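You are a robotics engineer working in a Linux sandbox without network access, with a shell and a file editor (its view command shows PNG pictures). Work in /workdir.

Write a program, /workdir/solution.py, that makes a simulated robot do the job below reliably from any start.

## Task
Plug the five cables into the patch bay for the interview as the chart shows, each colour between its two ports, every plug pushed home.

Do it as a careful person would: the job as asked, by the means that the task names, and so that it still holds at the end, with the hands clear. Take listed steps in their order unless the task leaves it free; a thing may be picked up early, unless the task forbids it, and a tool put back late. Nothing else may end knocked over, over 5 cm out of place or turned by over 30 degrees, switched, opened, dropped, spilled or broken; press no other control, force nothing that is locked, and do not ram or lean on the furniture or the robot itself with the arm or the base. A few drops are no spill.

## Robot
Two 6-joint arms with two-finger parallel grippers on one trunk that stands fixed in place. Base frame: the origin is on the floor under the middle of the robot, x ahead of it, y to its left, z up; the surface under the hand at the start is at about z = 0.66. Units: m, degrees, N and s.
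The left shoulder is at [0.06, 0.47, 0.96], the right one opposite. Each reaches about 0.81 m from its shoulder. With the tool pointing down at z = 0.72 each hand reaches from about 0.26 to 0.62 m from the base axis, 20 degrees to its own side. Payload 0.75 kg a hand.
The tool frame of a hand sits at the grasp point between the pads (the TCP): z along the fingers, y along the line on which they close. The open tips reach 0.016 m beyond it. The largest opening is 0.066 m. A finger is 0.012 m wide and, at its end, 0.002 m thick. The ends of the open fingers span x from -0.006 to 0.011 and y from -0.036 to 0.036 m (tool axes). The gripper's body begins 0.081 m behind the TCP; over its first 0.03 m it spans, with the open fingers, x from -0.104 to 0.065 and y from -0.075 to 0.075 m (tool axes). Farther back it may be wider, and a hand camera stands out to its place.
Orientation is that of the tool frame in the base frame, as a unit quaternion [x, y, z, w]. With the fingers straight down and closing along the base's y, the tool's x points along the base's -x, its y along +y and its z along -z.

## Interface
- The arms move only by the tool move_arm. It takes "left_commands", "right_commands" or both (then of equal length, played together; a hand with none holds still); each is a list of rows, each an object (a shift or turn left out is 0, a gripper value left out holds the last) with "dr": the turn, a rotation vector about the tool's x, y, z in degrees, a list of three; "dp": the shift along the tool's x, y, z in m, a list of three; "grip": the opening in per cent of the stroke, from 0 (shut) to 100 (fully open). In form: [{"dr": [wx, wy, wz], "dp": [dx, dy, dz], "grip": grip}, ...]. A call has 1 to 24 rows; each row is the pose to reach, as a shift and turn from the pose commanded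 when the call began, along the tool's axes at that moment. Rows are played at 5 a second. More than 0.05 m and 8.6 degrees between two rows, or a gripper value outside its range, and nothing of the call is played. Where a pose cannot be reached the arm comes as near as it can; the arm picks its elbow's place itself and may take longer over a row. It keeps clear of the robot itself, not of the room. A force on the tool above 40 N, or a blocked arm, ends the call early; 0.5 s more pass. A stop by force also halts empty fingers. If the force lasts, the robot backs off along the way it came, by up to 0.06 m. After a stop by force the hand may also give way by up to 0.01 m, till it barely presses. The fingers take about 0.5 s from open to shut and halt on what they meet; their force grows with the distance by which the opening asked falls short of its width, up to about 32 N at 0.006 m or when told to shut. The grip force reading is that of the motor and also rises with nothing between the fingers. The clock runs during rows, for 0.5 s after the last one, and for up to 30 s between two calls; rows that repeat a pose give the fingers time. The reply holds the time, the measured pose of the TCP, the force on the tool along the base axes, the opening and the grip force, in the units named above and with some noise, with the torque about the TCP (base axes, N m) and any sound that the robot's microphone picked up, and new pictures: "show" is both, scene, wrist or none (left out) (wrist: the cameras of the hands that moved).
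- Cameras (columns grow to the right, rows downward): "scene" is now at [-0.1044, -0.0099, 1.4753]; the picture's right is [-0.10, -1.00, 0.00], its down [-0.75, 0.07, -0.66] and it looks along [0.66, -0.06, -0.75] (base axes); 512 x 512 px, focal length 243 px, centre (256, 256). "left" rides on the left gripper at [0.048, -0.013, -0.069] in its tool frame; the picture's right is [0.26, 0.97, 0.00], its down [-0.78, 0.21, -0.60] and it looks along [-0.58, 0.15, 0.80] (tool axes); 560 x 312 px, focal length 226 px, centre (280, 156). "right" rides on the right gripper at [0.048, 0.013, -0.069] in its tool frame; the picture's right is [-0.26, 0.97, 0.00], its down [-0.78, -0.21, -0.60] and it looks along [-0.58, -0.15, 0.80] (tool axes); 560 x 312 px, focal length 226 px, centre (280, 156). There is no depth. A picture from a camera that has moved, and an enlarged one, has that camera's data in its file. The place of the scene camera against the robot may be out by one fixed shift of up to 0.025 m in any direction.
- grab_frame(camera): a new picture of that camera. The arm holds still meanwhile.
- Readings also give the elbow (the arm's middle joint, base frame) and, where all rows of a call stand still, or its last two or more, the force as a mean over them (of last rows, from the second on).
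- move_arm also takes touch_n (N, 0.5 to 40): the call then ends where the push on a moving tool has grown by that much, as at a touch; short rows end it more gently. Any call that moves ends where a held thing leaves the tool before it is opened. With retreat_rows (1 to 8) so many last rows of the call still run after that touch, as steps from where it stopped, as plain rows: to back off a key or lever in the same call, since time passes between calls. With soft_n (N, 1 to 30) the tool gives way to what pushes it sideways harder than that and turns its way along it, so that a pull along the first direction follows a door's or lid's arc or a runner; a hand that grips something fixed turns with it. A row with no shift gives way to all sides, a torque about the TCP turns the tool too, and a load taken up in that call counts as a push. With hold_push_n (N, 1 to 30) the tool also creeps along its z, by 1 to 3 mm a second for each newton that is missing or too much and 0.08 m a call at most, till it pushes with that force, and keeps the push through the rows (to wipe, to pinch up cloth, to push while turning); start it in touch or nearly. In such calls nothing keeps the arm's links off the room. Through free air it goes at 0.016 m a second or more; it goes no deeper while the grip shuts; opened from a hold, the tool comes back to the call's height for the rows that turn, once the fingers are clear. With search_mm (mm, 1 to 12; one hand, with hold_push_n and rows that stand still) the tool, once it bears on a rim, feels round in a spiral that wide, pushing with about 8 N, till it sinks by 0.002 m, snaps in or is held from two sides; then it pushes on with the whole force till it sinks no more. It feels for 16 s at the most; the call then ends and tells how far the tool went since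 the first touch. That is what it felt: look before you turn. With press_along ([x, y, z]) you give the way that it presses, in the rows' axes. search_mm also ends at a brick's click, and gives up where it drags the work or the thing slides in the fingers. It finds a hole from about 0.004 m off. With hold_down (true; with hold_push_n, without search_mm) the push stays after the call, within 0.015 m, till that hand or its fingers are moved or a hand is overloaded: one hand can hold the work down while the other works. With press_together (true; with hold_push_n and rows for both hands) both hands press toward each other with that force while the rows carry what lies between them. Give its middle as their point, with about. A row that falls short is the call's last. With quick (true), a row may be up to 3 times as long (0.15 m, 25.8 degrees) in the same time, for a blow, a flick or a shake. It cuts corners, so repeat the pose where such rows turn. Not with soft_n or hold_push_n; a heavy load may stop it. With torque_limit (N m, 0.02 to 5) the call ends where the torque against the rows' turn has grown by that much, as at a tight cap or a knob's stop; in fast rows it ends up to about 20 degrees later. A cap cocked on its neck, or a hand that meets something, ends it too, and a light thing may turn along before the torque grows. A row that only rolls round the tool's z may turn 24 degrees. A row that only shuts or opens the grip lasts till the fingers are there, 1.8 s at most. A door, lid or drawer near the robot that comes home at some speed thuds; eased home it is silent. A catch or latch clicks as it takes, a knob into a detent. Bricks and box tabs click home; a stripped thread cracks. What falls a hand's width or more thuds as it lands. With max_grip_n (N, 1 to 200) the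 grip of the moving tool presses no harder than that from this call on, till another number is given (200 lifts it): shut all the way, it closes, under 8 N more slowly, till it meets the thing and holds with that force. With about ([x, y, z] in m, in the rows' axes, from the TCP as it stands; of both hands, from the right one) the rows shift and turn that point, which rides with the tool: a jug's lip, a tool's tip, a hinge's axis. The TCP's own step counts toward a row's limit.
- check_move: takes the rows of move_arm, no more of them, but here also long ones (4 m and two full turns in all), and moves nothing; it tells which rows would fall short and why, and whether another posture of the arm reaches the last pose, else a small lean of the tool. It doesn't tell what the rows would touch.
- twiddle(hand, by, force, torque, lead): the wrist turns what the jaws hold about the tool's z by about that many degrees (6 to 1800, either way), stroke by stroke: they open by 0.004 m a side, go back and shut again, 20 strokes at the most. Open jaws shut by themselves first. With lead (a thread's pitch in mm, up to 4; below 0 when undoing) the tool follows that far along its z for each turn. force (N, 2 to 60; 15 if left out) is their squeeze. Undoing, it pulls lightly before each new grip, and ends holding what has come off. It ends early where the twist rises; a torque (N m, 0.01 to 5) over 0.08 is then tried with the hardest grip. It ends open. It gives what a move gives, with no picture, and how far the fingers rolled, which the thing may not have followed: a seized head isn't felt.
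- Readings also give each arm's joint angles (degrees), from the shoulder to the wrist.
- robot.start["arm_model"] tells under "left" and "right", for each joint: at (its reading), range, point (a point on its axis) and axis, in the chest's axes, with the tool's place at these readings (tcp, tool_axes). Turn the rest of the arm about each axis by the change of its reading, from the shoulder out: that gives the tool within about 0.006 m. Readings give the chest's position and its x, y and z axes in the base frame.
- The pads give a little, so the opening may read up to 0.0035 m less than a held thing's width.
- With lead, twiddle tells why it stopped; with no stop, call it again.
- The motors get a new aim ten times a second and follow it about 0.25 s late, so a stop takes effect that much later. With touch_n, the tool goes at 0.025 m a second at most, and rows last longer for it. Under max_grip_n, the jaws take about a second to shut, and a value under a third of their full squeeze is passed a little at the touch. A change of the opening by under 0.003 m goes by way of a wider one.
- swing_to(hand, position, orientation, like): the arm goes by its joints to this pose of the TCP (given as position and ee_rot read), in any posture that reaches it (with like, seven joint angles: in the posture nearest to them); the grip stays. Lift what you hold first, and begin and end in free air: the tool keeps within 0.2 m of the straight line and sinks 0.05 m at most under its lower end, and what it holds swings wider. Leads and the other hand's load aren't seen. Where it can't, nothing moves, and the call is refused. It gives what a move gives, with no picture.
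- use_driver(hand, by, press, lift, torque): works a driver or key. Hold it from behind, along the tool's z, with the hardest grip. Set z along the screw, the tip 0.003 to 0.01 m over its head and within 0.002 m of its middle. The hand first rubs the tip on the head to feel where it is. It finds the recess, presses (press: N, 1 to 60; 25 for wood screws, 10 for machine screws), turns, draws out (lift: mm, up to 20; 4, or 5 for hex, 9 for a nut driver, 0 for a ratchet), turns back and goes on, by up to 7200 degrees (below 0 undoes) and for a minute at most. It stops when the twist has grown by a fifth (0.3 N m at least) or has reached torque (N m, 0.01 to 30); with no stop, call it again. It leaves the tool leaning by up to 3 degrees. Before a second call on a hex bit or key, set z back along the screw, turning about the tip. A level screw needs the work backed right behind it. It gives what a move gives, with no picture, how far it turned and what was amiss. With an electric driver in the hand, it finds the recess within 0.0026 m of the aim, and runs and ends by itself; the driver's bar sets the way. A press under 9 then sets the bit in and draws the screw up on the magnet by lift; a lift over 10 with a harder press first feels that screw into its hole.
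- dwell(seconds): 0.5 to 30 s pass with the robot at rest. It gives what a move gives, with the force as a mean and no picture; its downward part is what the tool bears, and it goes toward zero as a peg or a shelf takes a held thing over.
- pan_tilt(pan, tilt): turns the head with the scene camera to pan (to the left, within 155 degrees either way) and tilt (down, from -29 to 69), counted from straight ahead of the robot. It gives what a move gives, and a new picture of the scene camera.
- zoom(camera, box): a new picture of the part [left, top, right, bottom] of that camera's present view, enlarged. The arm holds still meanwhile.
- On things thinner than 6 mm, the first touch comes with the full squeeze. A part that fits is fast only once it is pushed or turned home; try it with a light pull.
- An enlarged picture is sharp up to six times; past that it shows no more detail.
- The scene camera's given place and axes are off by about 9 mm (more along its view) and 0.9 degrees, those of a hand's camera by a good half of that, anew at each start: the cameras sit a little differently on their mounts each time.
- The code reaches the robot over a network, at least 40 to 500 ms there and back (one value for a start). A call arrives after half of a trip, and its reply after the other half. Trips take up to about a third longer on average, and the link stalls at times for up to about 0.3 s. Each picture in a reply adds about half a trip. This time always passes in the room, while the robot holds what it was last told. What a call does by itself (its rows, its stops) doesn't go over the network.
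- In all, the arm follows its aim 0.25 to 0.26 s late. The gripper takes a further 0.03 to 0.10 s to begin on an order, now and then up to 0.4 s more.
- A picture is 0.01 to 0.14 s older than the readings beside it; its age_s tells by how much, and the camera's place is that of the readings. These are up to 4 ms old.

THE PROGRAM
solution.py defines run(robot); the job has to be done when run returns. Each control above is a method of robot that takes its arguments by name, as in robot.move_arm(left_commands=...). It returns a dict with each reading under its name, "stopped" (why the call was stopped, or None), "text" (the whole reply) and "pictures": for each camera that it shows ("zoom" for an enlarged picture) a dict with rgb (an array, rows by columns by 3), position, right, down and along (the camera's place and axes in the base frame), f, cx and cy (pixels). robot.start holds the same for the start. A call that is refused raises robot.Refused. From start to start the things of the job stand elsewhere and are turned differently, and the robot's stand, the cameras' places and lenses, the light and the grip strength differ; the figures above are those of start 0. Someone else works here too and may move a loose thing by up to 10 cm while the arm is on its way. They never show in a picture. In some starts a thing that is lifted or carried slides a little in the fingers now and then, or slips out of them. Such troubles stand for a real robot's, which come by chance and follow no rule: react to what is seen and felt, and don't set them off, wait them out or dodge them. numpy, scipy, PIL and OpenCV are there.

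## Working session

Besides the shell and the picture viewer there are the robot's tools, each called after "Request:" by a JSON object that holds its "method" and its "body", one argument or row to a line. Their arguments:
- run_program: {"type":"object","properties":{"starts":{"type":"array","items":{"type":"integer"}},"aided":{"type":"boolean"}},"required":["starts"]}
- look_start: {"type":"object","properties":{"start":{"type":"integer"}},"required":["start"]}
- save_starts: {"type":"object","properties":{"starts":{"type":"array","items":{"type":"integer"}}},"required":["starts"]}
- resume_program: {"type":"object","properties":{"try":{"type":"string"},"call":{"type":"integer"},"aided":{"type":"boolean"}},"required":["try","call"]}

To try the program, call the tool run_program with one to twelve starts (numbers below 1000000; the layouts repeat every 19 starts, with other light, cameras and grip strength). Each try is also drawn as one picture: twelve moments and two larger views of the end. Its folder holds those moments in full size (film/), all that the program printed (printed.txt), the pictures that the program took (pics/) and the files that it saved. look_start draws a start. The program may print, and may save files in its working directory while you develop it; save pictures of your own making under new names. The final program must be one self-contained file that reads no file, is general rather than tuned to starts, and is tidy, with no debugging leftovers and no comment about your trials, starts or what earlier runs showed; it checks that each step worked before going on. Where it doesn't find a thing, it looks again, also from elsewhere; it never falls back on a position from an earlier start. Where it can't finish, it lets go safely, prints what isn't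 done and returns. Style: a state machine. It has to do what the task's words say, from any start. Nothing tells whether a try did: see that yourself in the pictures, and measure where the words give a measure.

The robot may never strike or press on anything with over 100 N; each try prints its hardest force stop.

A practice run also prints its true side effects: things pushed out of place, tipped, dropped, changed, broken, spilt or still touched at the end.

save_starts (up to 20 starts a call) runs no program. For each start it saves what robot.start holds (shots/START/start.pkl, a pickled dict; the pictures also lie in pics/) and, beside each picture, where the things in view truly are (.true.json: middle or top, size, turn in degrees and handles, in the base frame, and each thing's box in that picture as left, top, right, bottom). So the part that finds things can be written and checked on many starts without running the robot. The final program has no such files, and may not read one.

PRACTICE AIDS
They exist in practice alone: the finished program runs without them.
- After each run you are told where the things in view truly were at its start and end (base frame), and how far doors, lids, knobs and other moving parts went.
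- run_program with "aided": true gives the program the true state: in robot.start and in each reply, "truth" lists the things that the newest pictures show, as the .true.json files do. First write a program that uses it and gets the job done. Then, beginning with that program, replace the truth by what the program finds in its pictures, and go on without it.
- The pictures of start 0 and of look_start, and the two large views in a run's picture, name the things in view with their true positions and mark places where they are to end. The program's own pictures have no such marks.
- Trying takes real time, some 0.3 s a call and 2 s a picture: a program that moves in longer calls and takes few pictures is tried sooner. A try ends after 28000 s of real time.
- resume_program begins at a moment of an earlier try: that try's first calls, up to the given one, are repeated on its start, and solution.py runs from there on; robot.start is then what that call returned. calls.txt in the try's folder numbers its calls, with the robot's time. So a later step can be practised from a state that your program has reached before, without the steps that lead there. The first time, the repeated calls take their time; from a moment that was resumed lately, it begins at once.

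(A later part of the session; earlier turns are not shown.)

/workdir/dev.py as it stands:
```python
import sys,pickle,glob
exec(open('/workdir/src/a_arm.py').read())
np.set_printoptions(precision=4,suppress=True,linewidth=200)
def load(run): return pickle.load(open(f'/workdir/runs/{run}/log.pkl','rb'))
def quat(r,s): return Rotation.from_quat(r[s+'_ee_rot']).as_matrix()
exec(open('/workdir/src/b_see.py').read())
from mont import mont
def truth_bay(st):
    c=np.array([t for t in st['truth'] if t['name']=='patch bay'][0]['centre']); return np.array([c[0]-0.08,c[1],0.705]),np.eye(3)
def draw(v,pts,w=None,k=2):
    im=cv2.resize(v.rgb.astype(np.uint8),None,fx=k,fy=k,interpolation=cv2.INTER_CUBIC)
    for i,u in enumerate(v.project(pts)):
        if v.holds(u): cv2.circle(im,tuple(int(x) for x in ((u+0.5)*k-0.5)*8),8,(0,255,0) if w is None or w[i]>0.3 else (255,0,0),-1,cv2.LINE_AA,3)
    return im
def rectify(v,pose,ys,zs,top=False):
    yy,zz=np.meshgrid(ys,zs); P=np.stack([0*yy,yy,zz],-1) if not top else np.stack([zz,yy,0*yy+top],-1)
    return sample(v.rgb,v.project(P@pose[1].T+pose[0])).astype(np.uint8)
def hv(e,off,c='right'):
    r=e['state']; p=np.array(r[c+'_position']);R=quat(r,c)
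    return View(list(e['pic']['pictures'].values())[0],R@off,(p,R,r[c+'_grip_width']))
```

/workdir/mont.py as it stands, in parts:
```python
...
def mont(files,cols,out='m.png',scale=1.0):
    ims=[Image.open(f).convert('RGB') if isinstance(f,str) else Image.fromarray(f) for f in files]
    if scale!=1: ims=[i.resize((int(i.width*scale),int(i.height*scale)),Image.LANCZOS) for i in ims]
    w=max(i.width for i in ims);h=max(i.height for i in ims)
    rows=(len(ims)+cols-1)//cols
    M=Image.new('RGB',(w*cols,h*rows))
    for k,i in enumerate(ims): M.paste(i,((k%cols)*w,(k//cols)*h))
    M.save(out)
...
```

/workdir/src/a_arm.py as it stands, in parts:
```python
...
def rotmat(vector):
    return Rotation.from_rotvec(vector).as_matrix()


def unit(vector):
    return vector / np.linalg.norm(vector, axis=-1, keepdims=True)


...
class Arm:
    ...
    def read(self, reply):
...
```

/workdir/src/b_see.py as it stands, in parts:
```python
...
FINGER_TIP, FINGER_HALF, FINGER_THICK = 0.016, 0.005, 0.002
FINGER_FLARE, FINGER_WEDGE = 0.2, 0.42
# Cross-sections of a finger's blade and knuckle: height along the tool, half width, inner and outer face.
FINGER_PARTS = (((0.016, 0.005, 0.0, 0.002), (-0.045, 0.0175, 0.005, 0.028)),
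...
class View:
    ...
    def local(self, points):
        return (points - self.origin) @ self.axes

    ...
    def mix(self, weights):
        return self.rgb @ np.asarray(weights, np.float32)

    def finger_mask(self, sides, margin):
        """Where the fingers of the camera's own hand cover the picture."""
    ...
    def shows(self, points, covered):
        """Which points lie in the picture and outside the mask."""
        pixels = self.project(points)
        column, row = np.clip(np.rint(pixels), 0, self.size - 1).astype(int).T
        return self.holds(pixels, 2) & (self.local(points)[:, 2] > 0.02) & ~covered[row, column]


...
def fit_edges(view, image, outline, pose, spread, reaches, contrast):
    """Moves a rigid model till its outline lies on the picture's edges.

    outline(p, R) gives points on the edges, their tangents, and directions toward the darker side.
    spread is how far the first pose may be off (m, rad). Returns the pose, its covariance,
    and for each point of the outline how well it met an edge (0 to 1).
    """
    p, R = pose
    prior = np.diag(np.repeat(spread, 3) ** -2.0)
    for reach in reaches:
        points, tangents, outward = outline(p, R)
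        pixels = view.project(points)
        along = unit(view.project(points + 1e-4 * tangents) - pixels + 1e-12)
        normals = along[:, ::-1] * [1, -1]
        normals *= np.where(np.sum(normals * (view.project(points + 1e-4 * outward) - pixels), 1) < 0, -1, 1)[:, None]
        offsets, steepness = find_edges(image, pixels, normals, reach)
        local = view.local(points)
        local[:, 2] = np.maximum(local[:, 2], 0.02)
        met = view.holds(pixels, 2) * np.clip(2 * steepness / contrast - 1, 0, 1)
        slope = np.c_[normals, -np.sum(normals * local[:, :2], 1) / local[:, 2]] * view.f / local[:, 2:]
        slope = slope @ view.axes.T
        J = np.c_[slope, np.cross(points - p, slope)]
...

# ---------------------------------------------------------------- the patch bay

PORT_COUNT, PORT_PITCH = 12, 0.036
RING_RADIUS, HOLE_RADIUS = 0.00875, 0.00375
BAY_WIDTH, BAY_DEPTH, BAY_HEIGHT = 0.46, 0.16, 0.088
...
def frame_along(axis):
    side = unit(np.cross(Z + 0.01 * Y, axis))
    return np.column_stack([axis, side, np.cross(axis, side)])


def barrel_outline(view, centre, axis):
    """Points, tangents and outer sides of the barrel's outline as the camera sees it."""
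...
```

```bash
cd /workdir; cat src/e2.py; cat t2.py; cat t3.py
```

```text
K=np.array([60,150,150,25,60,8.])
def zoom_on(a,tag,point,times):
    v=View(a.robot.start['pictures'][a.side]); R0=Rotation.from_quat(a.robot.start[a.side+'_ee_rot']).as_matrix(); p0=np.array(a.robot.start[a.side+'_position'])
    u=v.project(p0+R0@(a.R.T@(point-a.p))); h=np.array([280,156])/times; u=np.clip(u,h,[560,312]-h)
    return snap(a,tag,[int(x) for x in np.r_[u-h,u+h]])
def both(a,tag):
    snap(a,tag); zoom_on(a,tag+'z',a.p+a.R@[0.002,0,0.010],2.6)
def align(a,col,hole,gap=0.004):
    for i in range(6):
        a.shift([0.02,0,0],step=0.005); c,yw,tl=held(a.reply,col,a.p)
        tip=c+0.035*np.array([1,np.radians(yw),np.radians(tl)]); e=hole-[gap,0,0]-tip
        note(a,'al',True); print('   al',c,yw,tl,'err',(e*1000).round(1))
        if i==5 or (np.abs(e[1:]).max()<0.0007 and abs(e[0])<0.002 and abs(yw)<2 and abs(tl)<2): break
        a.line(a.aim+e-[0.02,0,0]+0.045*np.array([0,np.radians(yw),np.radians(tl)]),turn(Z,-yw)@turn(Y,tl)@a.aim_axes)
def fetch(a,robot,col,lean):
    c=np.array(thing(robot.start,col+' patch cable')['centre'])+[0.14,0,0]
    a.glide([a.aim[0],a.aim[1],max(a.aim[2],0.82)])
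    R=attitude(0,0,lean); a.travel(c+[-0.08,0,0.15],R,grip=0.028); r=snap(a,'high')
    c,yaw,_=min(plugs(r,col),key=lambda p:abs(p[0][1])); yaw=(yaw+180)%180-90; ax=turn(Z,yaw)@X
    R=attitude(yaw,0,lean); g=c-0.010*ax-R[:,2]*0.011
    a.travel(g-R[:,2]*0.07,R); note(a,'hover'); snap(a,'hover'); zoom_on(a,'hoverz',c-0.01*ax,2.6)
    a.glide(g-R[:,2]*0.03,R); note(a,'near'); snap(a,'near'); zoom_on(a,'nearz',c-0.01*ax,2.6)
    a.glide(g-[0,0,0.002],R,step=0.008); note(a,'down')
    a.set_grip(0); note(a,'grip'); print(held(a.reply,col,a.p))
    a.glide(a.aim+[0,0,0.09]); note(a,'lift'); both(a,'lift'); print(held(a.reply,col,a.p))
def micro(a):
    def rec(tag): note(a,tag,True); return (a.p-p0)*1000
    a.shift([-0.02,0,0]); a.shift([0.02,0,0],step=0.005); p0=a.p.copy(); rec('m0')
    for name,d in (('x',X),('z',Z),('y',Y),('-z',-Z),('x',X)):
        out=[]
        for i in range(7): a.shift(0.001*d); out.append(rec('m'+name).round(1).tolist())
        print('micro',name,out)
def insert(a,col):
    p0,R0=a.p.copy(),a.R.copy(); off=a.aim-a.p; Ra=a.aim_axes.copy()
    def tell(tag):
        note(a,tag,True); print('  ',tag,((a.p-p0)*1000).round(1),np.degrees(rotvec(a.R@R0.T)).round(1),'f',a.force.round(0),held(a.reply,col,a.p),a.reply.get('heard',''))
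    def cmd(s,F,side=np.zeros(3)):
        J=a.kin.forward(a.q)[2]; d=J@(J.T@np.r_[F*X,0,0,0]/K)
        return p0+off+s*X+d[:3]+side,rotmat(d[3:])@Ra
    s=0
    for F in (0,0,1,2,3,4,4,6,6,8,8,10,12,14,16,18,20,22):
        s=(a.p-p0)[0]+0.003
        poses=a.between((a.aim,a.aim_axes),cmd(s,F),0.004)
        if s>0.014: poses+=[cmd(s,F,0.003*d) for d in (Y,Z,-Y,-Z,0*X)]
        a.play(poses); tell('F%d'%F)
        if 'heard' in a.reply: break
        if F==6 and s<0.011: a.line(p0+off-0.016*X,Ra); tell('missed'); return False
    both(a,'pushed')
    a.play(a.between((a.aim,a.aim_axes),cmd((a.p-p0)[0],0),0.01)); tell('eased'); both(a,'seated')
    a.set_grip(0.024); a.glide(a.aim-a.R[:,2]*0.05); tell('off'); snap(a,'off')
    return True
def job(a,robot,col,port,lean,roll,mic=False):
    bay=np.array(thing(robot.start,'patch bay')['centre']); hole=np.array([bay[0]-0.08,bay[1],0.705])+port_place(port)
    R=attitude(0,-a.sign*roll,lean)
    if a.posture(hole-[0.005,0,0],R) is None: print('skip',col); return
    print('=====',col,port); fetch(a,robot,col,lean)
    a.glide([hole[0]-0.09,a.aim[1],0.79]); a.travel(hole+[-0.075,0,0.06],R); note(a,'raised'); both(a,'raised')
    if mic: micro(a)
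    a.line(hole+[-0.08,0,0.008]); note(a,'low')
    for k in range(3):
        align(a,col,hole); both(a,'pre')
        if insert(a,col): break
    else: a.set_grip(0.03)
def run(robot):
    try: go(robot)
    finally: save(); print('\n'*30+' '*1500)
def go(robot):
    LOG.append(dict(start=robot.start))
    L,R=Arm(robot,'left'),Arm(robot,'right')
    for a in (L,R):
        a.travel([0.50,a.sign*0.36,0.98],attitude(0,0,55)); note(a,'cal'); snap(a,'cal'); a.set_grip(0.028); snap(a,'cal')
    job(R,robot,'green',8,30,0,True); job(R,robot,'purple',10,38,0)
    R.glide(R.aim+[0,0,0.06]); R.travel([0.45,-0.36,0.9],attitude(0,0,30))
    job(L,robot,'yellow',3,34,15); job(L,robot,'blue',4,34,20)
from dev import *
data=[]
for s in (0,3,6,13):
    L=load(f'007_start{s}')
    for e in L[1:]:
        if e.get('tag') in('fingers','look') and e['side'] in e['r']['pictures']:
            c=e['side']; r=e['r']; data.append(((s,c),View(r['pictures'][c]),np.array(r[c+'_position']),quat(r,c),r[c+'_grip_width']))
L=load('009_start0')
for e in L:
    if e.get('tag') in('hover','near','end') and 'pic' in e:
        r=e['state'];c='right'; data.append(((0,c),View(e['pic']['pictures'][c]),np.array(r[c+'_position']),quat(r,c),r[c+'_grip_width']))
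def model(w,a,t,sx,sy,n=0.02):
    out=[]
    for s in(-1,1):
        A=np.array([a,s*(w/2+t),0.016]);B=np.array([-a,s*w/2,0.016]);A0=np.array([a,s*w/2,0.016])
        for p0,d,l,dark in((A0,-X,2*a,-Z+0.3*s*Y),(A,unit(np.array([sx,s*sy,-1])),n,-X),(B,unit(np.array([-sx,0,-1])),n,s*Y)):
            for k in np.arange(0.001,l-0.0005,0.001): out.append((p0+d*k,d,dark))
    return [np.array(c) for c in zip(*out)]
def fit(d,par,init=None):
    key,v,p,R,w=d; P,T,O=model(w,*par); im=np.log(v.rgb.max(2)+20)
    f=lambda p,R:(P@R.T+p,T@R.T,O@R.T)
    pose,cov,wt=fit_edges(v,im,f,(p if init is None else init,R),(0.006,1e-4),[24,16,10,6,4,2,2] if init is None else [4,2,1.5],0.15)
    return pose,wt,P
par=np.array([0.005,0.002,0.25,0.4])
for it in range(2):
    res=[fit(d,par) for d in data]
    good=[i for i in range(len(data)) if res[i][1].mean()>0.35]
    cost=lambda x:-np.mean([fit(data[i],x*[0.01,0.01,1,1],res[i][0][0])[1].mean() for i in good[::2]])
    o=optimize.minimize(cost,par/[0.01,0.01,1,1],method='Nelder-Mead',options=dict(maxfev=120,initial_simplex=par/[0.01,0.01,1,1]+np.vstack([np.zeros(4),np.eye(4)*0.1]))); par=o.x*[0.01,0.01,1,1]; print(par,o.fun,len(good))
ims=[]
for d in data:
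    pose,wt,P=fit(d,par); print(d[0],d[4],(-d[3].T@(pose[0]-d[2])*1000).round(1),wt.mean().round(2),end=' ; ')
    ims.append(draw(d[1],P@pose[1].T+pose[0],wt)[100:460,250:900])
mont([ims[i] for i in(6,13,20,-3)],2)
from dev import *
import time
tags,P,T,O=bay_edges()
L=load('009_start0'); b=truth_bay(L[0]['start']); ims=[]; off=np.array([0,2.1,4])/1000
rng=np.random.default_rng(0)
for e in L:
    if e.get('tag') in('raised','pre','post','end') and 'pic' in e:
        v=hv(e,off); im=v.rgb.min(2); cv=v.finger_mask((-1,1),0.001); cn=v.finger_mask((1,),0.0003)
        t=time.time(); res=[]
        for i in range(60):
            dR=rotmat(rng.normal(0,0.04,3)); p0=v.hand[0]+dR@(b[0]-v.hand[0])+rng.normal(0,0.004,3)
            sel=v.shows(P@dR.T+p0,cv)
            f=lambda p,R:(P[sel]@R.T+p,T[sel]@R.T,O[sel]@R.T)
            pose,cov,w=fit_edges(v,im,f,(p0,dR),(0.02,0.08),[16,12,10,8,6,4,3,2],20); res.append((w.sum(),pose))
        res.sort(key=lambda x:-x[0]); pose=res[0][1]; print([int(r[0]) for r in res[:30]])
        sel=v.shows(P@pose[1].T+pose[0],cv); pose,cov,w=fit_edges(v,im,f,pose,(0.02,0.08),[3,2,2],20)
        print(e['tag'],(pose[0]-b[0])*1000,np.degrees(rotvec(pose[1])),w.sum(),w.mean(),time.time()-t,{g:round(w[tags[sel]==g].mean(),2) for g in set(tags[sel])})
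        I=draw(v,P[sel]@pose[1].T+pose[0],w,k=2)
        if e['tag']!='end':
            p,R,_=v.hand; c=p+R@[0,0,0.011]; ax=R@unit(np.array([-0.866,0,0.5]))
            def g(p,R):
                o=barrel_outline(v,p,R[:,0]); s=v.shows(o[0],cn); return [x[s] for x in o]
            pp,cov,w=fit_edges(v,v.mix(TINTS['green']),g,(c,frame_along(ax)),(0.005,0.15),[12,8,6,4,3,2,2,1.5],12)
            hole=pose[0]+pose[1]@port_place(8); tip=pp[0]+0.045*pp[1][:,0]
            print('   in hand',(R.T@(pp[0]-p)*1000).round(1),R.T@pp[1][:,0],'tip in bay',(pose[1].T@(tip-hole)*1000).round(1),np.degrees(pose[1].T@pp[1][:,0])[1:],w.mean())
            I=np.vstack([I[150:500],draw(v,g(*pp)[0],w,k=6)[400:1000,1100:2220]])
            ims.append(I)
mont(ims,3,scale=0.5)
```

```bash
cd /workdir; cat mont.py; cat > t4.py <<'EOF'
from dev import *
for run in ('010_start11','010_start22','010_start25'):
    L=load(run)
    print(run,[ (i,e['tag'],e['side'][0]) for i,e in enumerate(L) if 'pic' in e])
EOF
python t4.py
```

```text
import sys
from PIL import Image
def mont(files,cols,out='m.png',scale=1.0):
    ims=[Image.open(f).convert('RGB') if isinstance(f,str) else Image.fromarray(f) for f in files]
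    if scale!=1: ims=[i.resize((int(i.width*scale),int(i.height*scale)),Image.LANCZOS) for i in ims]
    w=max(i.width for i in ims);h=max(i.height for i in ims)
    rows=(len(ims)+cols-1)//cols
    M=Image.new('RGB',(w*cols,h*rows))
    for k,i in enumerate(ims): M.paste(i,((k%cols)*w,(k//cols)*h))
    M.save(out)
if __name__=='__main__':
    mont(sys.argv[3:],int(sys.argv[1]),scale=float(sys.argv[2]))
010_start11 [(2, 'cal', 'l'), (3, 'cal', 'l'), (5, 'cal', 'r'), (6, 'cal', 'r'), (7, 'high', 'r'), (9, 'hover', 'r'), (10, 'hoverz', 'r'), (12, 'near', 'r'), (13, 'nearz', 'r'), (17, 'lift', 'r'), (18, 'liftz', 'r'), (20, 'raised', 'r'), (21, 'raisedz', 'r'), (65, 'pre', 'r'), (66, 'prez', 'r'), (78, 'pushed', 'r'), (79, 'pushedz', 'r'), (81, 'seated', 'r'), (82, 'seatedz', 'r'), (84, 'off', 'r'), (85, 'high', 'r'), (87, 'hover', 'r'), (88, 'hoverz', 'r'), (90, 'near', 'r'), (91, 'nearz', 'r'), (95, 'lift', 'r'), (96, 'liftz', 'r'), (98, 'raised', 'r'), (99, 'raisedz', 'r'), (107, 'pre', 'r'), (108, 'prez', 'r'), (124, 'pre', 'r'), (125, 'prez', 'r'), (136, 'pushed', 'r'), (137, 'pushedz', 'r'), (139, 'seated', 'r'), (140, 'seatedz', 'r'), (142, 'off', 'r'), (143, 'high', 'l'), (145, 'hover', 'l'), (146, 'hoverz', 'l'), (148, 'near', 'l'), (149, 'nearz', 'l'), (153, 'lift', 'l'), (154, 'liftz', 'l'), (156, 'raised', 'l'), (157, 'raisedz', 'l'), (165, 'pre', 'l'), (166, 'prez', 'l')]
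010_start22 [(2, 'cal', 'l'), (3, 'cal', 'l'), (5, 'cal', 'r'), (6, 'cal', 'r'), (7, 'high', 'r'), (9, 'hover', 'r'), (10, 'hoverz', 'r'), (12, 'near', 'r'), (13, 'nearz', 'r'), (17, 'lift', 'r'), (18, 'liftz', 'r'), (20, 'raised', 'r'), (21, 'raisedz', 'r'), (64, 'pre', 'r'), (65, 'prez', 'r'), (76, 'pushed', 'r'), (77, 'pushedz', 'r'), (79, 'seated', 'r'), (80, 'seatedz', 'r'), (82, 'off', 'r'), (83, 'high', 'r'), (85, 'hover', 'r'), (86, 'hoverz', 'r'), (88, 'near', 'r'), (89, 'nearz', 'r'), (93, 'lift', 'r'), (94, 'liftz', 'r'), (96, 'raised', 'r'), (97, 'raisedz', 'r'), (103, 'pre', 'r'), (104, 'prez', 'r'), (123, 'pushed', 'r'), (124, 'pushedz', 'r'), (126, 'seated', 'r'), (127, 'seatedz', 'r'), (129, 'off', 'r'), (130, 'high', 'l'), (132, 'hover', 'l'), (133, 'hoverz', 'l'), (135, 'near', 'l'), (136, 'nearz', 'l'), (140, 'lift', 'l'), (141, 'liftz', 'l'), (143, 'raised', 'l'), (144, 'raisedz', 'l'), (152, 'pre', 'l'), (153, 'prez', 'l'), (172, 'pushed', 'l'), (173, 'pushedz', 'l'), (175, 'seated', 'l'), (176, 'seatedz', 'l'), (178, 'off', 'l')]
010_start25 [(2, 'cal', 'l'), (3, 'cal', 'l'), (5, 'cal', 'r'), (6, 'cal', 'r'), (7, 'high', 'r'), (9, 'hover', 'r'), (10, 'hoverz', 'r'), (12, 'near', 'r'), (13, 'nearz', 'r'), (17, 'lift', 'r'), (18, 'liftz', 'r'), (20, 'raised', 'r'), (21, 'raisedz', 'r'), (64, 'pre', 'r'), (65, 'prez', 'r'), (77, 'pushed', 'r'), (78, 'pushedz', 'r'), (80, 'seated', 'r'), (81, 'seatedz', 'r'), (83, 'off', 'r'), (84, 'high', 'r'), (86, 'hover', 'r'), (87, 'hoverz', 'r'), (89, 'near', 'r'), (90, 'nearz', 'r'), (94, 'lift', 'r'), (95, 'liftz', 'r'), (97, 'raised', 'r'), (98, 'raisedz', 'r'), (106, 'pre', 'r'), (107, 'prez', 'r'), (126, 'pushed', 'r'), (127, 'pushedz', 'r'), (129, 'seated', 'r'), (130, 'seatedz', 'r'), (132, 'off', 'r'), (133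, 'high', 'l'), (135, 'hover', 'l'), (136, 'hoverz', 'l'), (138, 'near', 'l'), (139, 'nearz', 'l'), (143, 'lift', 'l'), (144, 'liftz', 'l'), (146, 'raised', 'l'), (147, 'raisedz', 'l'), (155, 'pre', 'l'), (156, 'prez', 'l'), (175, 'pushed', 'l'), (176, 'pushedz', 'l'), (178, 'seated', 'l'), (179, 'seatedz', 'l'), (181, 'off', 'l'), (182, 'high', 'l'), (184, 'hover', 'l'), (185, 'hoverz', 'l'), (187, 'near', 'l'), (188, 'nearz', 'l'), (192, 'lift', 'l'), (193, 'liftz', 'l'), (195, 'raised', 'l'), (196, 'raisedz', 'l'), (204, 'pre', 'l'), (205, 'prez', 'l'), (224, 'pushed', 'l'), (225, 'pushedz', 'l'), (227, 'seated', 'l'), (228, 'seatedz', 'l'), (230, 'off', 'l')]
```

```bash
cd /workdir; cat > t4.py <<'EOF'
from dev import *
L=load('010_start25')
g=lambda i:list(L[i]['pic']['pictures'].values())[0]['rgb']
print(g(10).shape,g(9).shape)
ims=[cv2.resize(g(i),(840,468),interpolation=cv2.INTER_CUBIC) for i in (9,13,64,65,155,156)]
mont(ims,2)
EOF
python t4.py
```

```text
(312, 560, 3) (312, 560, 3)
```

View /workdir/m.png

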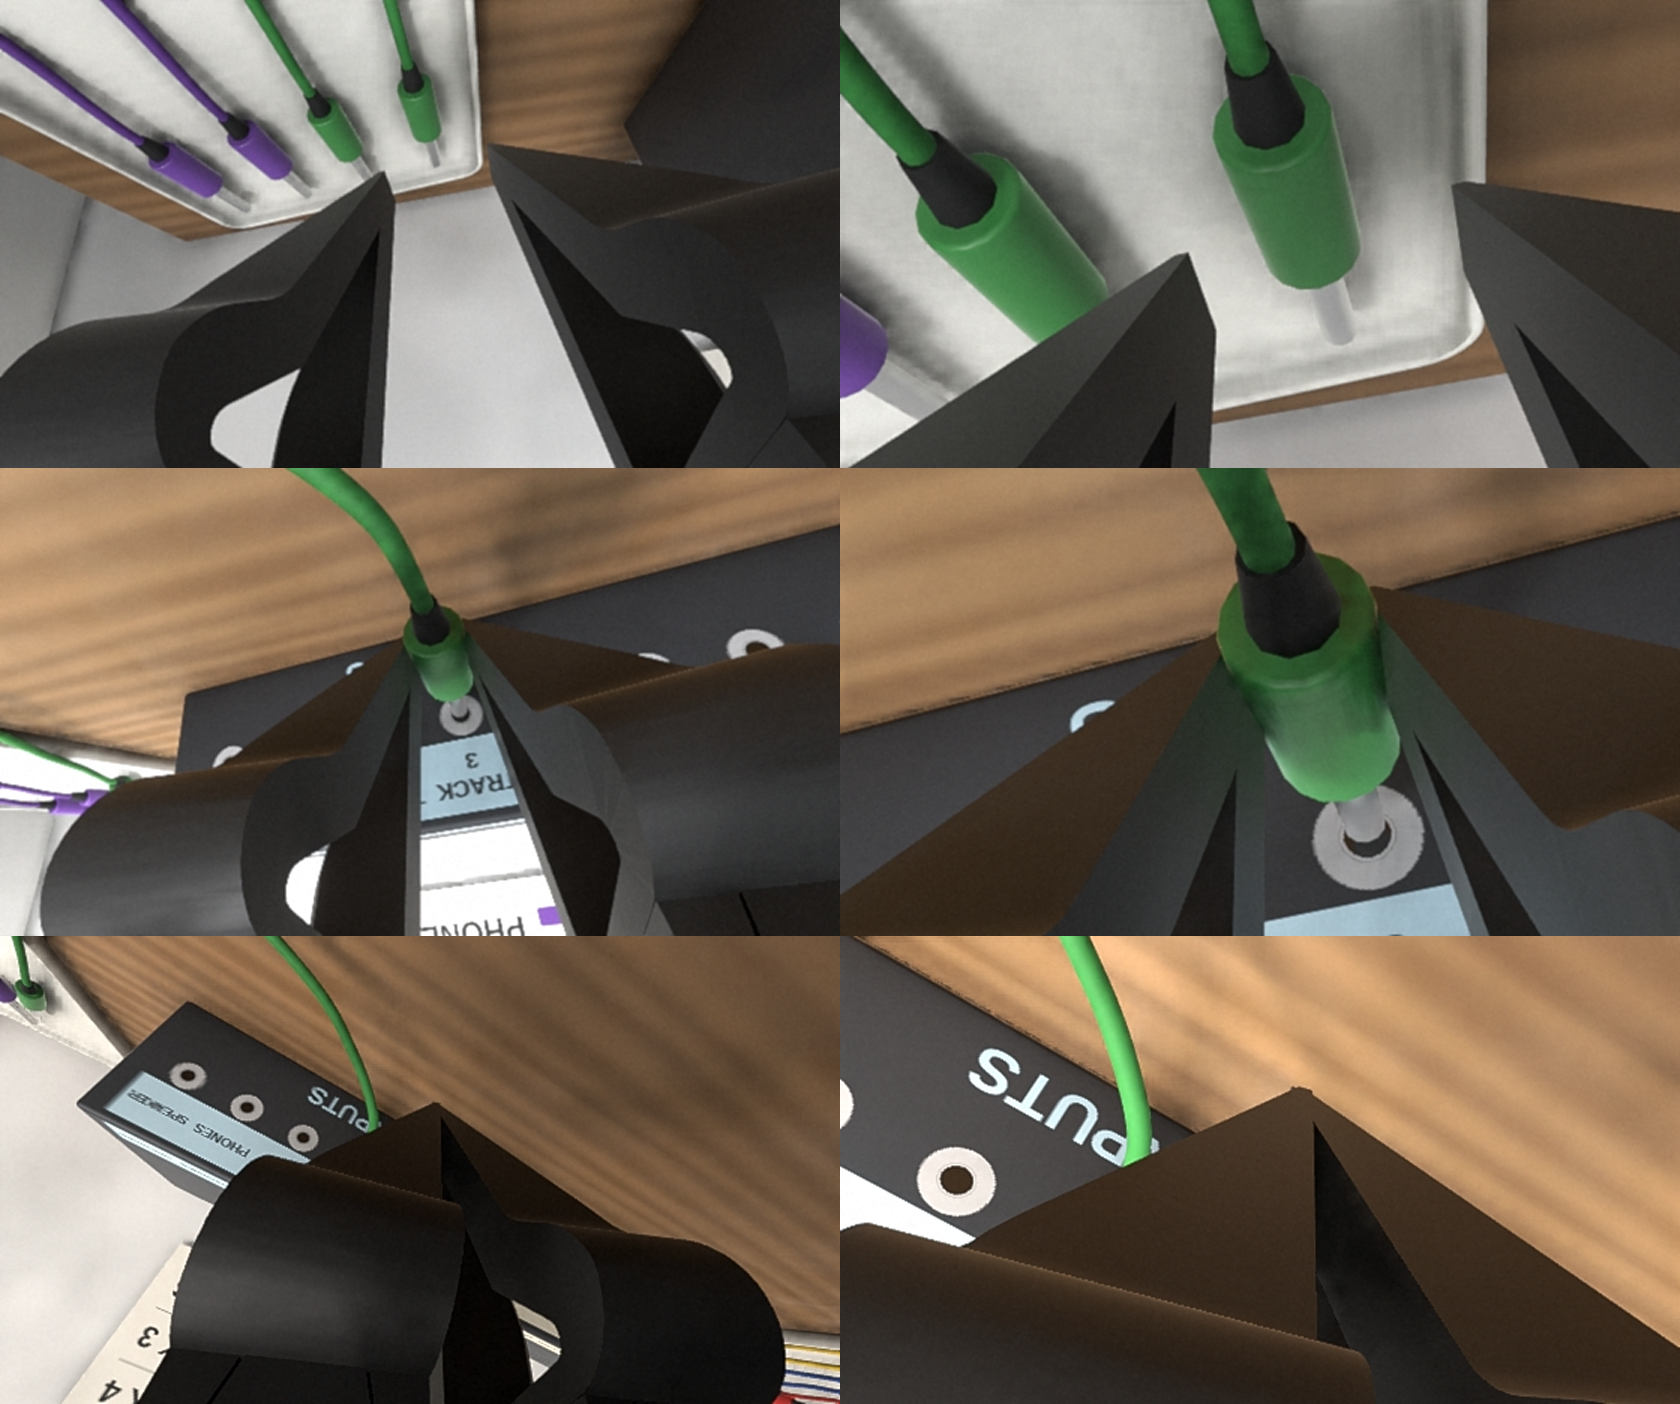

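```bash
cd /workdir; cat > t5.py <<'EOF'
from dev import *
import time
def fingertip_edges(width):
    parts=[]
    for side in (-1,1):
        inner=np.array([FINGER_HALF,side*width/2,FINGER_TIP])
        for start,way,length,bright in ((inner,-X,2*FINGER_HALF,Z-0.3*side*Y),
              (inner+side*FINGER_THICK*Y,unit(np.array([FINGER_FLARE,side*FINGER_WEDGE,-1])),0.02,X),
              (inner-2*FINGER_HALF*X,unit(np.array([-FINGER_FLARE,side*SL,-1])),0.02,-side*Y)):
            parts+=[(start+way*k,way,-bright) for k in np.arange(0.001,length-0.0005,0.001)]
    return [np.array(c) for c in zip(*parts)]
SL=0.08
def cal(v,n=12):
    p,R,w=v.hand; P,T,O=fingertip_edges(w); im=np.log(v.rgb.max(2)+20); rng=np.random.default_rng(0)
    f=lambda p,R:(P@R.T+p,T@R.T,O@R.T); res=[]
    for i in range(n):
        pose,cov,wt=fit_edges(v,im,f,(p+rng.normal(0,0.005,3)*(i>0),R),(0.01,1e-4),[20,12,8,5,3,2,1.5],0.15); res.append((wt.mean(),pose,wt))
    res.sort(key=lambda r:-r[0]); s,pose,wt=res[0]
    return R.T@(p-pose[0]),s,[round(r[0],2) for r in res],f(*pose)[0],wt
if __name__=='__main__':
  ims=[]
  for run in ('010_start11','010_start22','010_start25'):
    L=load(run)
    for e in L:
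        if 'pic' in e and e['tag'] in('cal','hover','hoverz','nearz'):
            v=hv(e,np.zeros(3),e['side']); o,s,a,P,w=cal(v)
            print(run,e['side'][0],e['tag'],round(v.hand[2],3),(o*1000).round(1),a[:8:2])
            if e['tag']=='cal': ims.append(draw(v,P,w)[100:500,200:920])
  mont(ims,3,scale=0.8)
EOF
python t5.py
```

```text
010_start11 l cal 0.066 [-2.4  3.5  5.4] [np.float64(0.67), np.float64(0.67), np.float64(0.67), np.float64(0.67)]
010_start11 l cal 0.028 [-2.1  3.5  5.6] [np.float64(0.86), np.float64(0.86), np.float64(0.86), np.float64(0.86)]
010_start11 r cal 0.066 [  3.9   5.9 -12.6] [np.float64(0.79), np.float64(0.79), np.float64(0.79), np.float64(0.79)]
010_start11 r cal 0.028 [  3.7   5.8 -12.1] [np.float64(0.84), np.float64(0.84), np.float64(0.84), np.float64(0.84)]
010_start11 r hover 0.028 [  3.2   5.5 -11.5] [np.float64(0.8), np.float64(0.79), np.float64(0.79), np.float64(0.79)]
010_start11 r hoverz 0.028 [  3.5   5.4 -12.6] [np.float64(0.55), np.float64(0.55), np.float64(0.21), np.float64(0.21)]
010_start11 r nearz 0.028 [  4.2   5.7 -12.8] [np.float64(0.6), np.float64(0.38), np.float64(0.27), np.float64(0.19)]
010_start11 r hover 0.028 [  3.9   5.6 -12.5] [np.float64(0.81), np.float64(0.81), np.float64(0.81), np.float64(0.81)]
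010_start11 r hoverz 0.028 [  4.2   5.8 -13.5] [np.float64(0.6), np.float64(0.6), np.float64(0.6), np.float64(0.26)]
010_start11 r nearz 0.028 [  4.2   5.7 -13.3] [np.float64(0.62), np.float64(0.62), np.float64(0.37), np.float64(0.21)]
010_start11 l hover 0.028 [-2.   3.8  5. ] [np.float64(0.79), np.float64(0.79), np.float64(0.79), np.float64(0.79)]
010_start11 l hoverz 0.028 [-1.9  3.9  4.2] [np.float64(0.23), np.float64(0.23), np.float64(0.12), np.float64(0.09)]
010_start11 l nearz 0.028 [-1.7  3.6  4.7] [np.float64(0.47), np.float64(0.47), np.float64(0.47), np.float64(0.47)]
010_start22 l cal 0.066 [-0.8  0.9  4.9] [np.float64(0.57), np.float64(0.57), np.float64(0.57), np.float64(0.57)]
010_start22 l cal 0.028 [-0.7  1.1  4.9] [np.float64(0.83), np.float64(0.83), np.float64(0.83), np.float64(0.83)]
010_start22 r cal 0.066 [-2.6  2.  -1.6] [np.float64(0.69), np.float64(0.69), np.float64(0.69), np.float64(0.69)]
010_start22 r cal 0.028 [-2.1  2.2 -1.9] [np.float64(0.86), np.float64(0.86), np.float64(0.86), np.float64(0.86)]
010_start22 r hover 0.028 [-2.2  2.2 -1.7] [np.float64(0.76), np.float64(0.76), np.float64(0.76), np.float64(0.76)]
010_start22 r hoverz 0.028 [-1.8  2.4 -2.7] [np.float64(0.45), np.float64(0.45), np.float64(0.45), np.float64(0.23)]
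010_start22 r nearz 0.028 [-1.4  2.5 -3. ] [np.float64(0.58), np.float64(0.58), np.float64(0.37), np.float64(0.2)]
010_start22 r hover 0.028 [-1.7  2.1 -2.1] [np.float64(0.85), np.float64(0.85), np.float64(0.85), np.float64(0.85)]
010_start22 r hoverz 0.028 [-1.4  2.3 -2.9] [np.float64(0.35), np.float64(0.35), np.float64(0.35), np.float64(0.18)]
010_start22 r nearz 0.028 [-1.7  2.7 -3.1] [np.float64(0.62), np.float64(0.62), np.float64(0.61), np.float64(0.59)]
010_start22 l hover 0.028 [-1.1  0.9  4.6] [np.float64(0.63), np.float64(0.63), np.float64(0.63), np.float64(0.63)]
010_start22 l hoverz 0.028 [-1.   0.7  3.5] [np.float64(0.24), np.float64(0.24), np.float64(0.24), np.float64(0.24)]
010_start22 l nearz 0.028 [-0.7  1.1  3.7] [np.float64(0.48), np.float64(0.47), np.float64(0.47), np.float64(0.47)]
010_start25 l cal 0.066 [-3.8 -2.1 -1. ] [np.float64(0.68), np.float64(0.68), np.float64(0.68), np.float64(0.68)]
010_start25 l cal 0.028 [-3.6 -2.2 -1.6] [np.float64(0.84), np.float64(0.84), np.float64(0.84), np.float64(0.84)]
010_start25 r cal 0.066 [-4.8 -6.4  0.9] [np.float64(0.54), np.float64(0.53), np.float64(0.53), np.float64(0.53)]
010_start25 r cal 0.028 [-4.4 -6.   0.5] [np.float64(0.8), np.float64(0.8), np.float64(0.79), np.float64(0.79)]
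010_start25 r hover 0.028 [-4.3 -6.3  0.5] [np.float64(0.75), np.float64(0.75), np.float64(0.75), np.float64(0.75)]
010_start25 r hoverz 0.028 [-3.9 -6.2 -0.1] [np.float64(0.48), np.float64(0.16), np.float64(0.14), np.float64(0.13)]
010_start25 r nearz 0.028 [-3.6 -6.4  0.1] [np.float64(0.38), np.float64(0.2), np.float64(0.18), np.float64(0.17)]
010_start25 r hover 0.028 [-4.  -6.8  0.7] [np.float64(0.76), np.float64(0.76), np.float64(0.76), np.float64(0.76)]
010_start25 r hoverz 0.028 [-4.  -6.8  0.1] [np.float64(0.34), np.float64(0.02), np.float64(0.0), np.float64(0.0)]
010_start25 r nearz 0.028 [-4.2 -6.3 -0.1] [np.float64(0.54), np.float64(0.18), np.float64(0.17), np.float64(0.16)]
010_start25 l hover 0.028 [-3.7 -2.1 -1.5] [np.float64(0.78), np.float64(0.77), np.float64(0.77), np.float64(0.77)]
010_start25 l hoverz 0.028 [-3.5 -2.1 -2. ] [np.float64(0.54), np.float64(0.34), np.float64(0.21), np.float64(0.17)]
010_start25 l nearz 0.028 [-3.3 -2.1 -2.3] [np.float64(0.56), np.float64(0.39), np.float64(0.33), np.float64(0.23)]
010_start25 l hover 0.028 [-3.3 -2.2 -1.6] [np.float64(0.76), np.float64(0.76), np.float64(0.76), np.float64(0.76)]
010_start25 l hoverz 0.028 [-1.  -2.2 -6.8] [np.float64(0.19), np.float64(0.16), np.float64(0.16), np.float64(0.15)]
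010_start25 l nearz 0.028 [-3.3 -2.2 -2.2] [np.float64(0.52), np.float64(0.52), np.float64(0.24), np.float64(0.2)]
```

```bash
cd /workdir; ls shots/0/pics; python mont.py 4 0.9 $(for s in 0 1 2 3 5 7 9 12 14 16 17 18; do ls shots/$s/pics/*scene.png; done)
```

```text
000_left.json
000_left.png
000_left.true.json
000_right.json
000_right.png
000_right.true.json
000_scene.json
000_scene.png
000_scene.true.json
```

View /workdir/m.png

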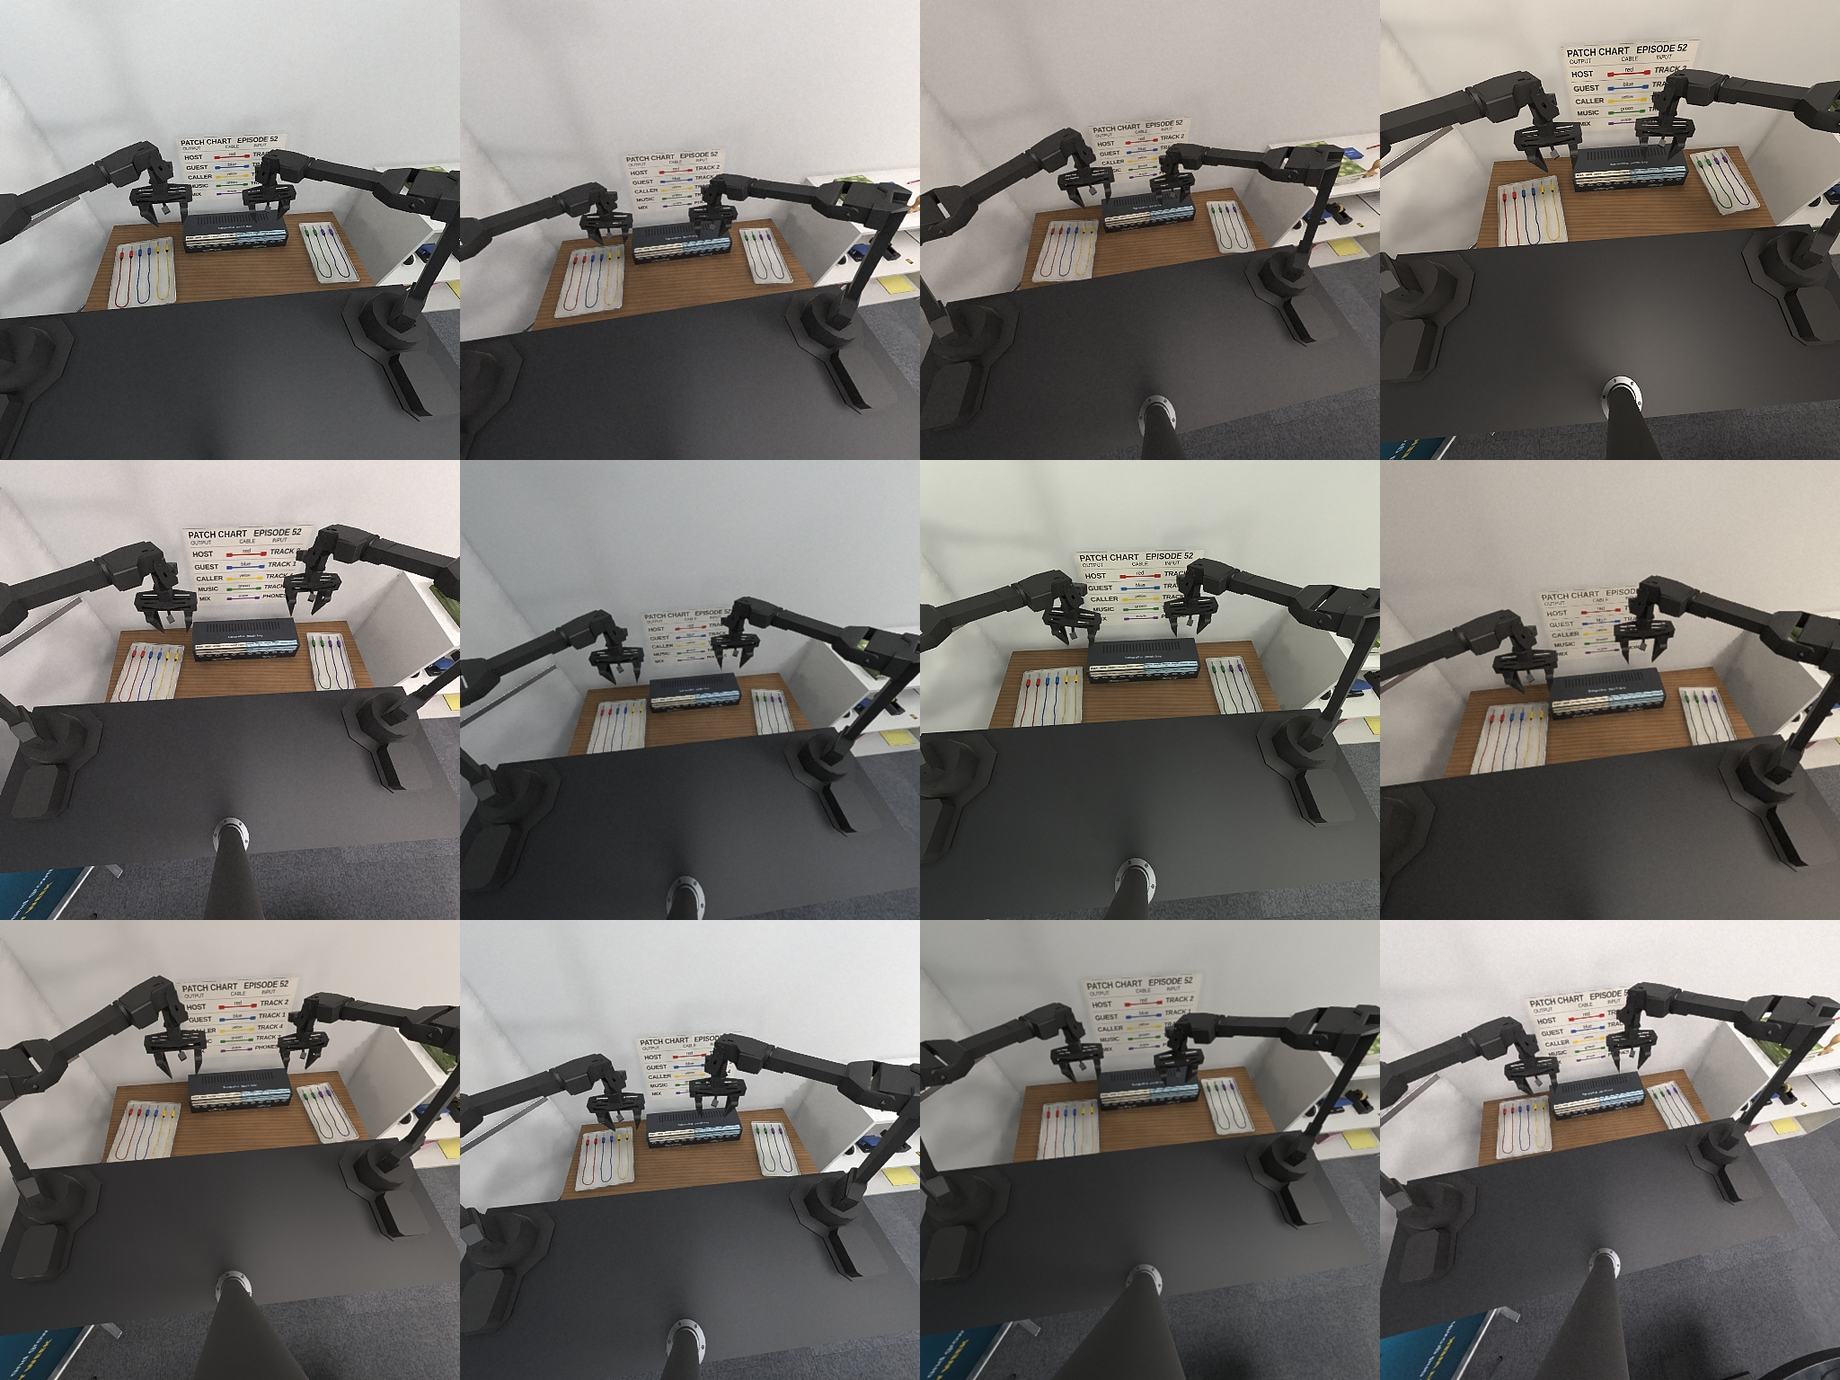

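```bash
cd /workdir; python - <<'EOF'
s=open('src/b_see.py').read()
s=s.replace('''FINGER_FLARE, FINGER_WEDGE = 0.2, 0.42
''','''FINGER_FLARE, FINGER_WEDGE, FINGER_SLOPE = 0.2, 0.42, 0.08
''')
s=s.replace('''        points, tangents, outward = outline(p, R)
        pixels''','''        points, tangents, outward = outline(p, R)
        if len(points) < 8:
            return pose, np.linalg.inv(prior), np.zeros(1)
        pixels''')
s=s.replace('''

# ---------------------------------------------------------------- the patch bay
''','''

def rigid(points, tangents, outward):
    return lambda p, R: (points @ R.T + p, tangents @ R.T, outward @ R.T)


def fit_fingertips(view):
    """How far the camera sits from where the view has it (tool axes), and how well the fingertips fit."""
    p, R, width = view.hand
    parts = []
    for side in (-1, 1):
        corner = np.array([FINGER_HALF, side * width / 2, FINGER_TIP])
        for start, way, length, bright in (
                (corner, -X, 2 * FINGER_HALF, Z - 0.3 * side * Y),
                (corner + side * FINGER_THICK * Y, unit(np.array([FINGER_FLARE, side * FINGER_WEDGE, -1])), 0.02, X),
                (corner - 2 * FINGER_HALF * X, unit(np.array([-FINGER_FLARE, side * FINGER_SLOPE, -1])), 0.02, -side * Y)):
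            parts += [(start + way * k, way, -bright) for k in np.arange(0.001, length - 0.0005, 0.001)]
    outline = rigid(*(np.array(column) for column in zip(*parts)))
    image = np.log(view.rgb.max(2) + 20)
    fits = [fit_edges(view, image, outline, (p + R @ start, R), (0.01, 1e-4), (20, 12, 8, 5, 3, 2, 1.5), 0.15)
            for start in 0.007 * np.vstack([np.zeros(3), np.eye(3), -np.eye(3)])]
    (place, _), _, weights = max(fits, key=lambda fit: fit[2].mean())
    return R.T @ (p - place), weights.mean()


# ---------------------------------------------------------------- the patch bay
''')
open('src/b_see.py','w').write(s)
EOF
cat >> dev.py <<'EOF'
def mounts(L):
    out={}
    for e in L:
        if 'pic' in e and e['tag']=='cal' and e['state'][e['side']+'_grip_width']<0.04: out[e['side']]=fit_fingertips(hv(e,np.zeros(3),e['side']))[0]
    return out
def tplugs(r,col): return [(np.array(t['centre']),t['yaw'],t['tilt']) for t in r.get('truth',[]) if t['name']==col+' jack plug']
EOF
cat > t6.py <<'EOF'
from dev import *
import time
MIX={"red":(1,-2,1),"yellow":(-1,2,-1),"green":(-1,2,-1),"blue":(-1.4,0,1.4),"purple":(1,-2,1)}
def fit_barrel(v,col,c,ax,spread,n=10):
    im=v.mix(MIX[col]); cov=v.finger_mask((-1,1) if v.hand[2]>0.02 else (int(np.sign((v.origin-v.hand[0])@v.hand[1][:,1])),),0.0003)
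    def g(p,R):
        o=barrel_outline(v,p,R[:,0]); s=v.shows(o[0],cov); return [x[s] for x in o]
    px=v.f/v.local(c)[2]; rng=np.random.default_rng(0); res=[]
    for i in range(n):
        k=min(i,1)
        pose,C,w=fit_edges(v,im,g,(c+k*rng.normal(0,spread[0],3),rotmat(k*rng.normal(0,spread[1],3))@frame_along(ax)),spread,[max(2,r*px) for r in(.004,.003,.002,.0015,.001,.0006,.0004,.0003)],14)
        res.append((w.sum(),pose,C,w))
    res.sort(key=lambda r:-r[0]); return res[0][1:]+([int(r[0]) for r in res],g(*res[0][1])[0])
if __name__=='__main__':
  ims=[]
  for run in ('010_start11','010_start22','010_start25'):
    L=load(run); M=mounts(L); k=-1
    for e in L:
        if e.get('tag')=='high': k+=1; col=['green','purple','yellow','blue'][k]
        if 'pic' in e and e['tag'] in('liftz','raisedz','prez','seatedz'):
            v=hv(e,M[e['side']],e['side']); p,R,w=v.hand
            if w<0.009: continue
            lean=np.radians([30,38,34,34][k]); t=time.time()
            pose,C,wt,sc,P=fit_barrel(v,col,p+R@[0,0,0.011],R@[-np.cos(lean),0,np.sin(lean)],(0.004,0.12))
            ax=R.T@pose[1][:,0]; c=R.T@(pose[0]-p)
            print(run[-2:],col,e['tag'],w,'c',(c*1000).round(1),'lean %.1f yaw %.1f'%(np.degrees(np.arctan2(ax[2],-ax[0])),np.degrees(ax[1])),'tip',((c+0.045*ax)*1000).round(1),sc[::3],len(wt),'%.2f'%(time.time()-t))
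            if e['tag']=='prez': ims.append(draw(v,P,wt if len(wt)==len(P) else None)[:,260:860])
  mont(ims,4,scale=0.7)
EOF
python t6.py
```

```text
11 green liftz 0.0128 c [1.4 0.3 6.7] lean 31.5 yaw -3.1 tip [-36.9  -2.1  30.2] [27, 25, 2, 0] 64 0.07
11 green raisedz 0.0128 c [0.8 0.6 6.5] lean 31.3 yaw -3.0 tip [-37.6  -1.8  29.9] [35, 34, 17, 2] 62 0.06
11 green prez 0.0127 c [0.6 0.2 7.4] lean 30.7 yaw -2.1 tip [-38.1  -1.5  30.3] [38, 37, 6, 0] 64 0.06
11 green seatedz 0.0127 c [0.7 0.3 6.6] lean 31.3 yaw -1.9 tip [-37.7  -1.2  30. ] [35, 35, 2, 0] 64 0.06
11 purple liftz 0.0132 c [0.9 0.2 8.9] lean 39.6 yaw -2.0 tip [-33.8  -1.3  37.6] [29, 28, 11, 0] 65 0.06
11 purple raisedz 0.0132 c [0.6 0.6 9.1] lean 39.6 yaw -2.4 tip [-34.   -1.3  37.7] [32, 31, 17, 5] 61 0.06
11 purple prez 0.0132 c [0.5 0.5 8.6] lean 39.5 yaw -2.2 tip [-34.2  -1.2  37.2] [38, 37, 21, 3] 63 0.06
11 purple prez 0.0132 c [0.1 0.2 8.8] lean 39.0 yaw -2.3 tip [-34.8  -1.6  37.1] [33, 33, 18, 2] 64 0.06
11 purple seatedz 0.0129 c [0.6 0.4 8.9] lean 38.6 yaw -1.9 tip [-34.6  -1.1  36.9] [38, 37, 24, 5] 62 0.06
22 green liftz 0.0129 c [-0.4 -0.2 10.3] lean 33.3 yaw -2.6 tip [-37.9  -2.2  35. ] [27, 26, 11, 2] 67 0.06
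22 green raisedz 0.0129 c [-1.2  0.   9.6] lean 28.3 yaw -2.9 tip [-40.8  -2.3  30.9] [33, 32, 23, 1] 65 0.06
22 green prez 0.0126 c [-1.4  0.2  9.8] lean 27.7 yaw -2.1 tip [-41.2  -1.5  30.7] [34, 34, 23, 2] 65 0.06
22 green seatedz 0.0126 c [-1.4  0.2 10. ] lean 27.4 yaw -2.1 tip [-41.3  -1.4  30.7] [31, 30, 20, 2] 64 0.06
22 purple liftz 0.0126 c [ 7.   0.7 16.9] lean 41.8 yaw -1.5 tip [-26.5  -0.5  46.8] [32, 2, 1, 0] 79 0.06
22 purple raisedz 0.0126 c [10.8  0.8 11.2] lean 37.2 yaw 0.0 tip [-25.1   0.8  38.4] [24, 5, 1, 0] 70 0.06
22 purple prez 0.0126 c [ 6.4  0.8 15.1] lean 42.4 yaw -2.4 tip [-26.8  -1.1  45.5] [42, 27, 6, 0] 76 0.06
22 yellow liftz 0.02 c [-0. -0. 11.] lean 34.0 yaw -0.0 tip [-37.3  -0.   36.2] [0, 0, 0, 0] 96 0.06
22 yellow raisedz 0.02 c [ 0.  0. 11.] lean 34.0 yaw -0.0 tip [-37.3   0.   36.2] [0, 0, 0, 0] 96 0.06
22 yellow prez 0.02 c [ 0.  0. 11.] lean 34.0 yaw -0.0 tip [-37.3   0.   36.2] [0, 0, 0, 0] 96 0.07
22 yellow seatedz 0.02 c [ 0.  0. 11.] lean 34.0 yaw -0.0 tip [-37.3   0.   36.2] [0, 0, 0, 0] 96 0.06
25 green liftz 0.0128 c [-2.3  0.5 10.4] lean 34.9 yaw 0.2 tip [-39.2   0.6  36.2] [21, 17, 11, 0] 67 0.06
25 green raisedz 0.0128 c [-2.9  0.6 10.6] lean 34.8 yaw -0.2 tip [-39.9   0.4  36.3] [28, 24, 21, 0] 66 0.06
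25 green prez 0.0128 c [-2.7  0.2 10.9] lean 34.7 yaw -1.2 tip [-39.7  -0.8  36.5] [28, 23, 21, 0] 69 0.06
25 green seatedz 0.0128 c [-1.9 -0.2 10.1] lean 35.6 yaw -1.4 tip [-38.5  -1.3  36.3] [30, 26, 22, 0] 74 0.06
```

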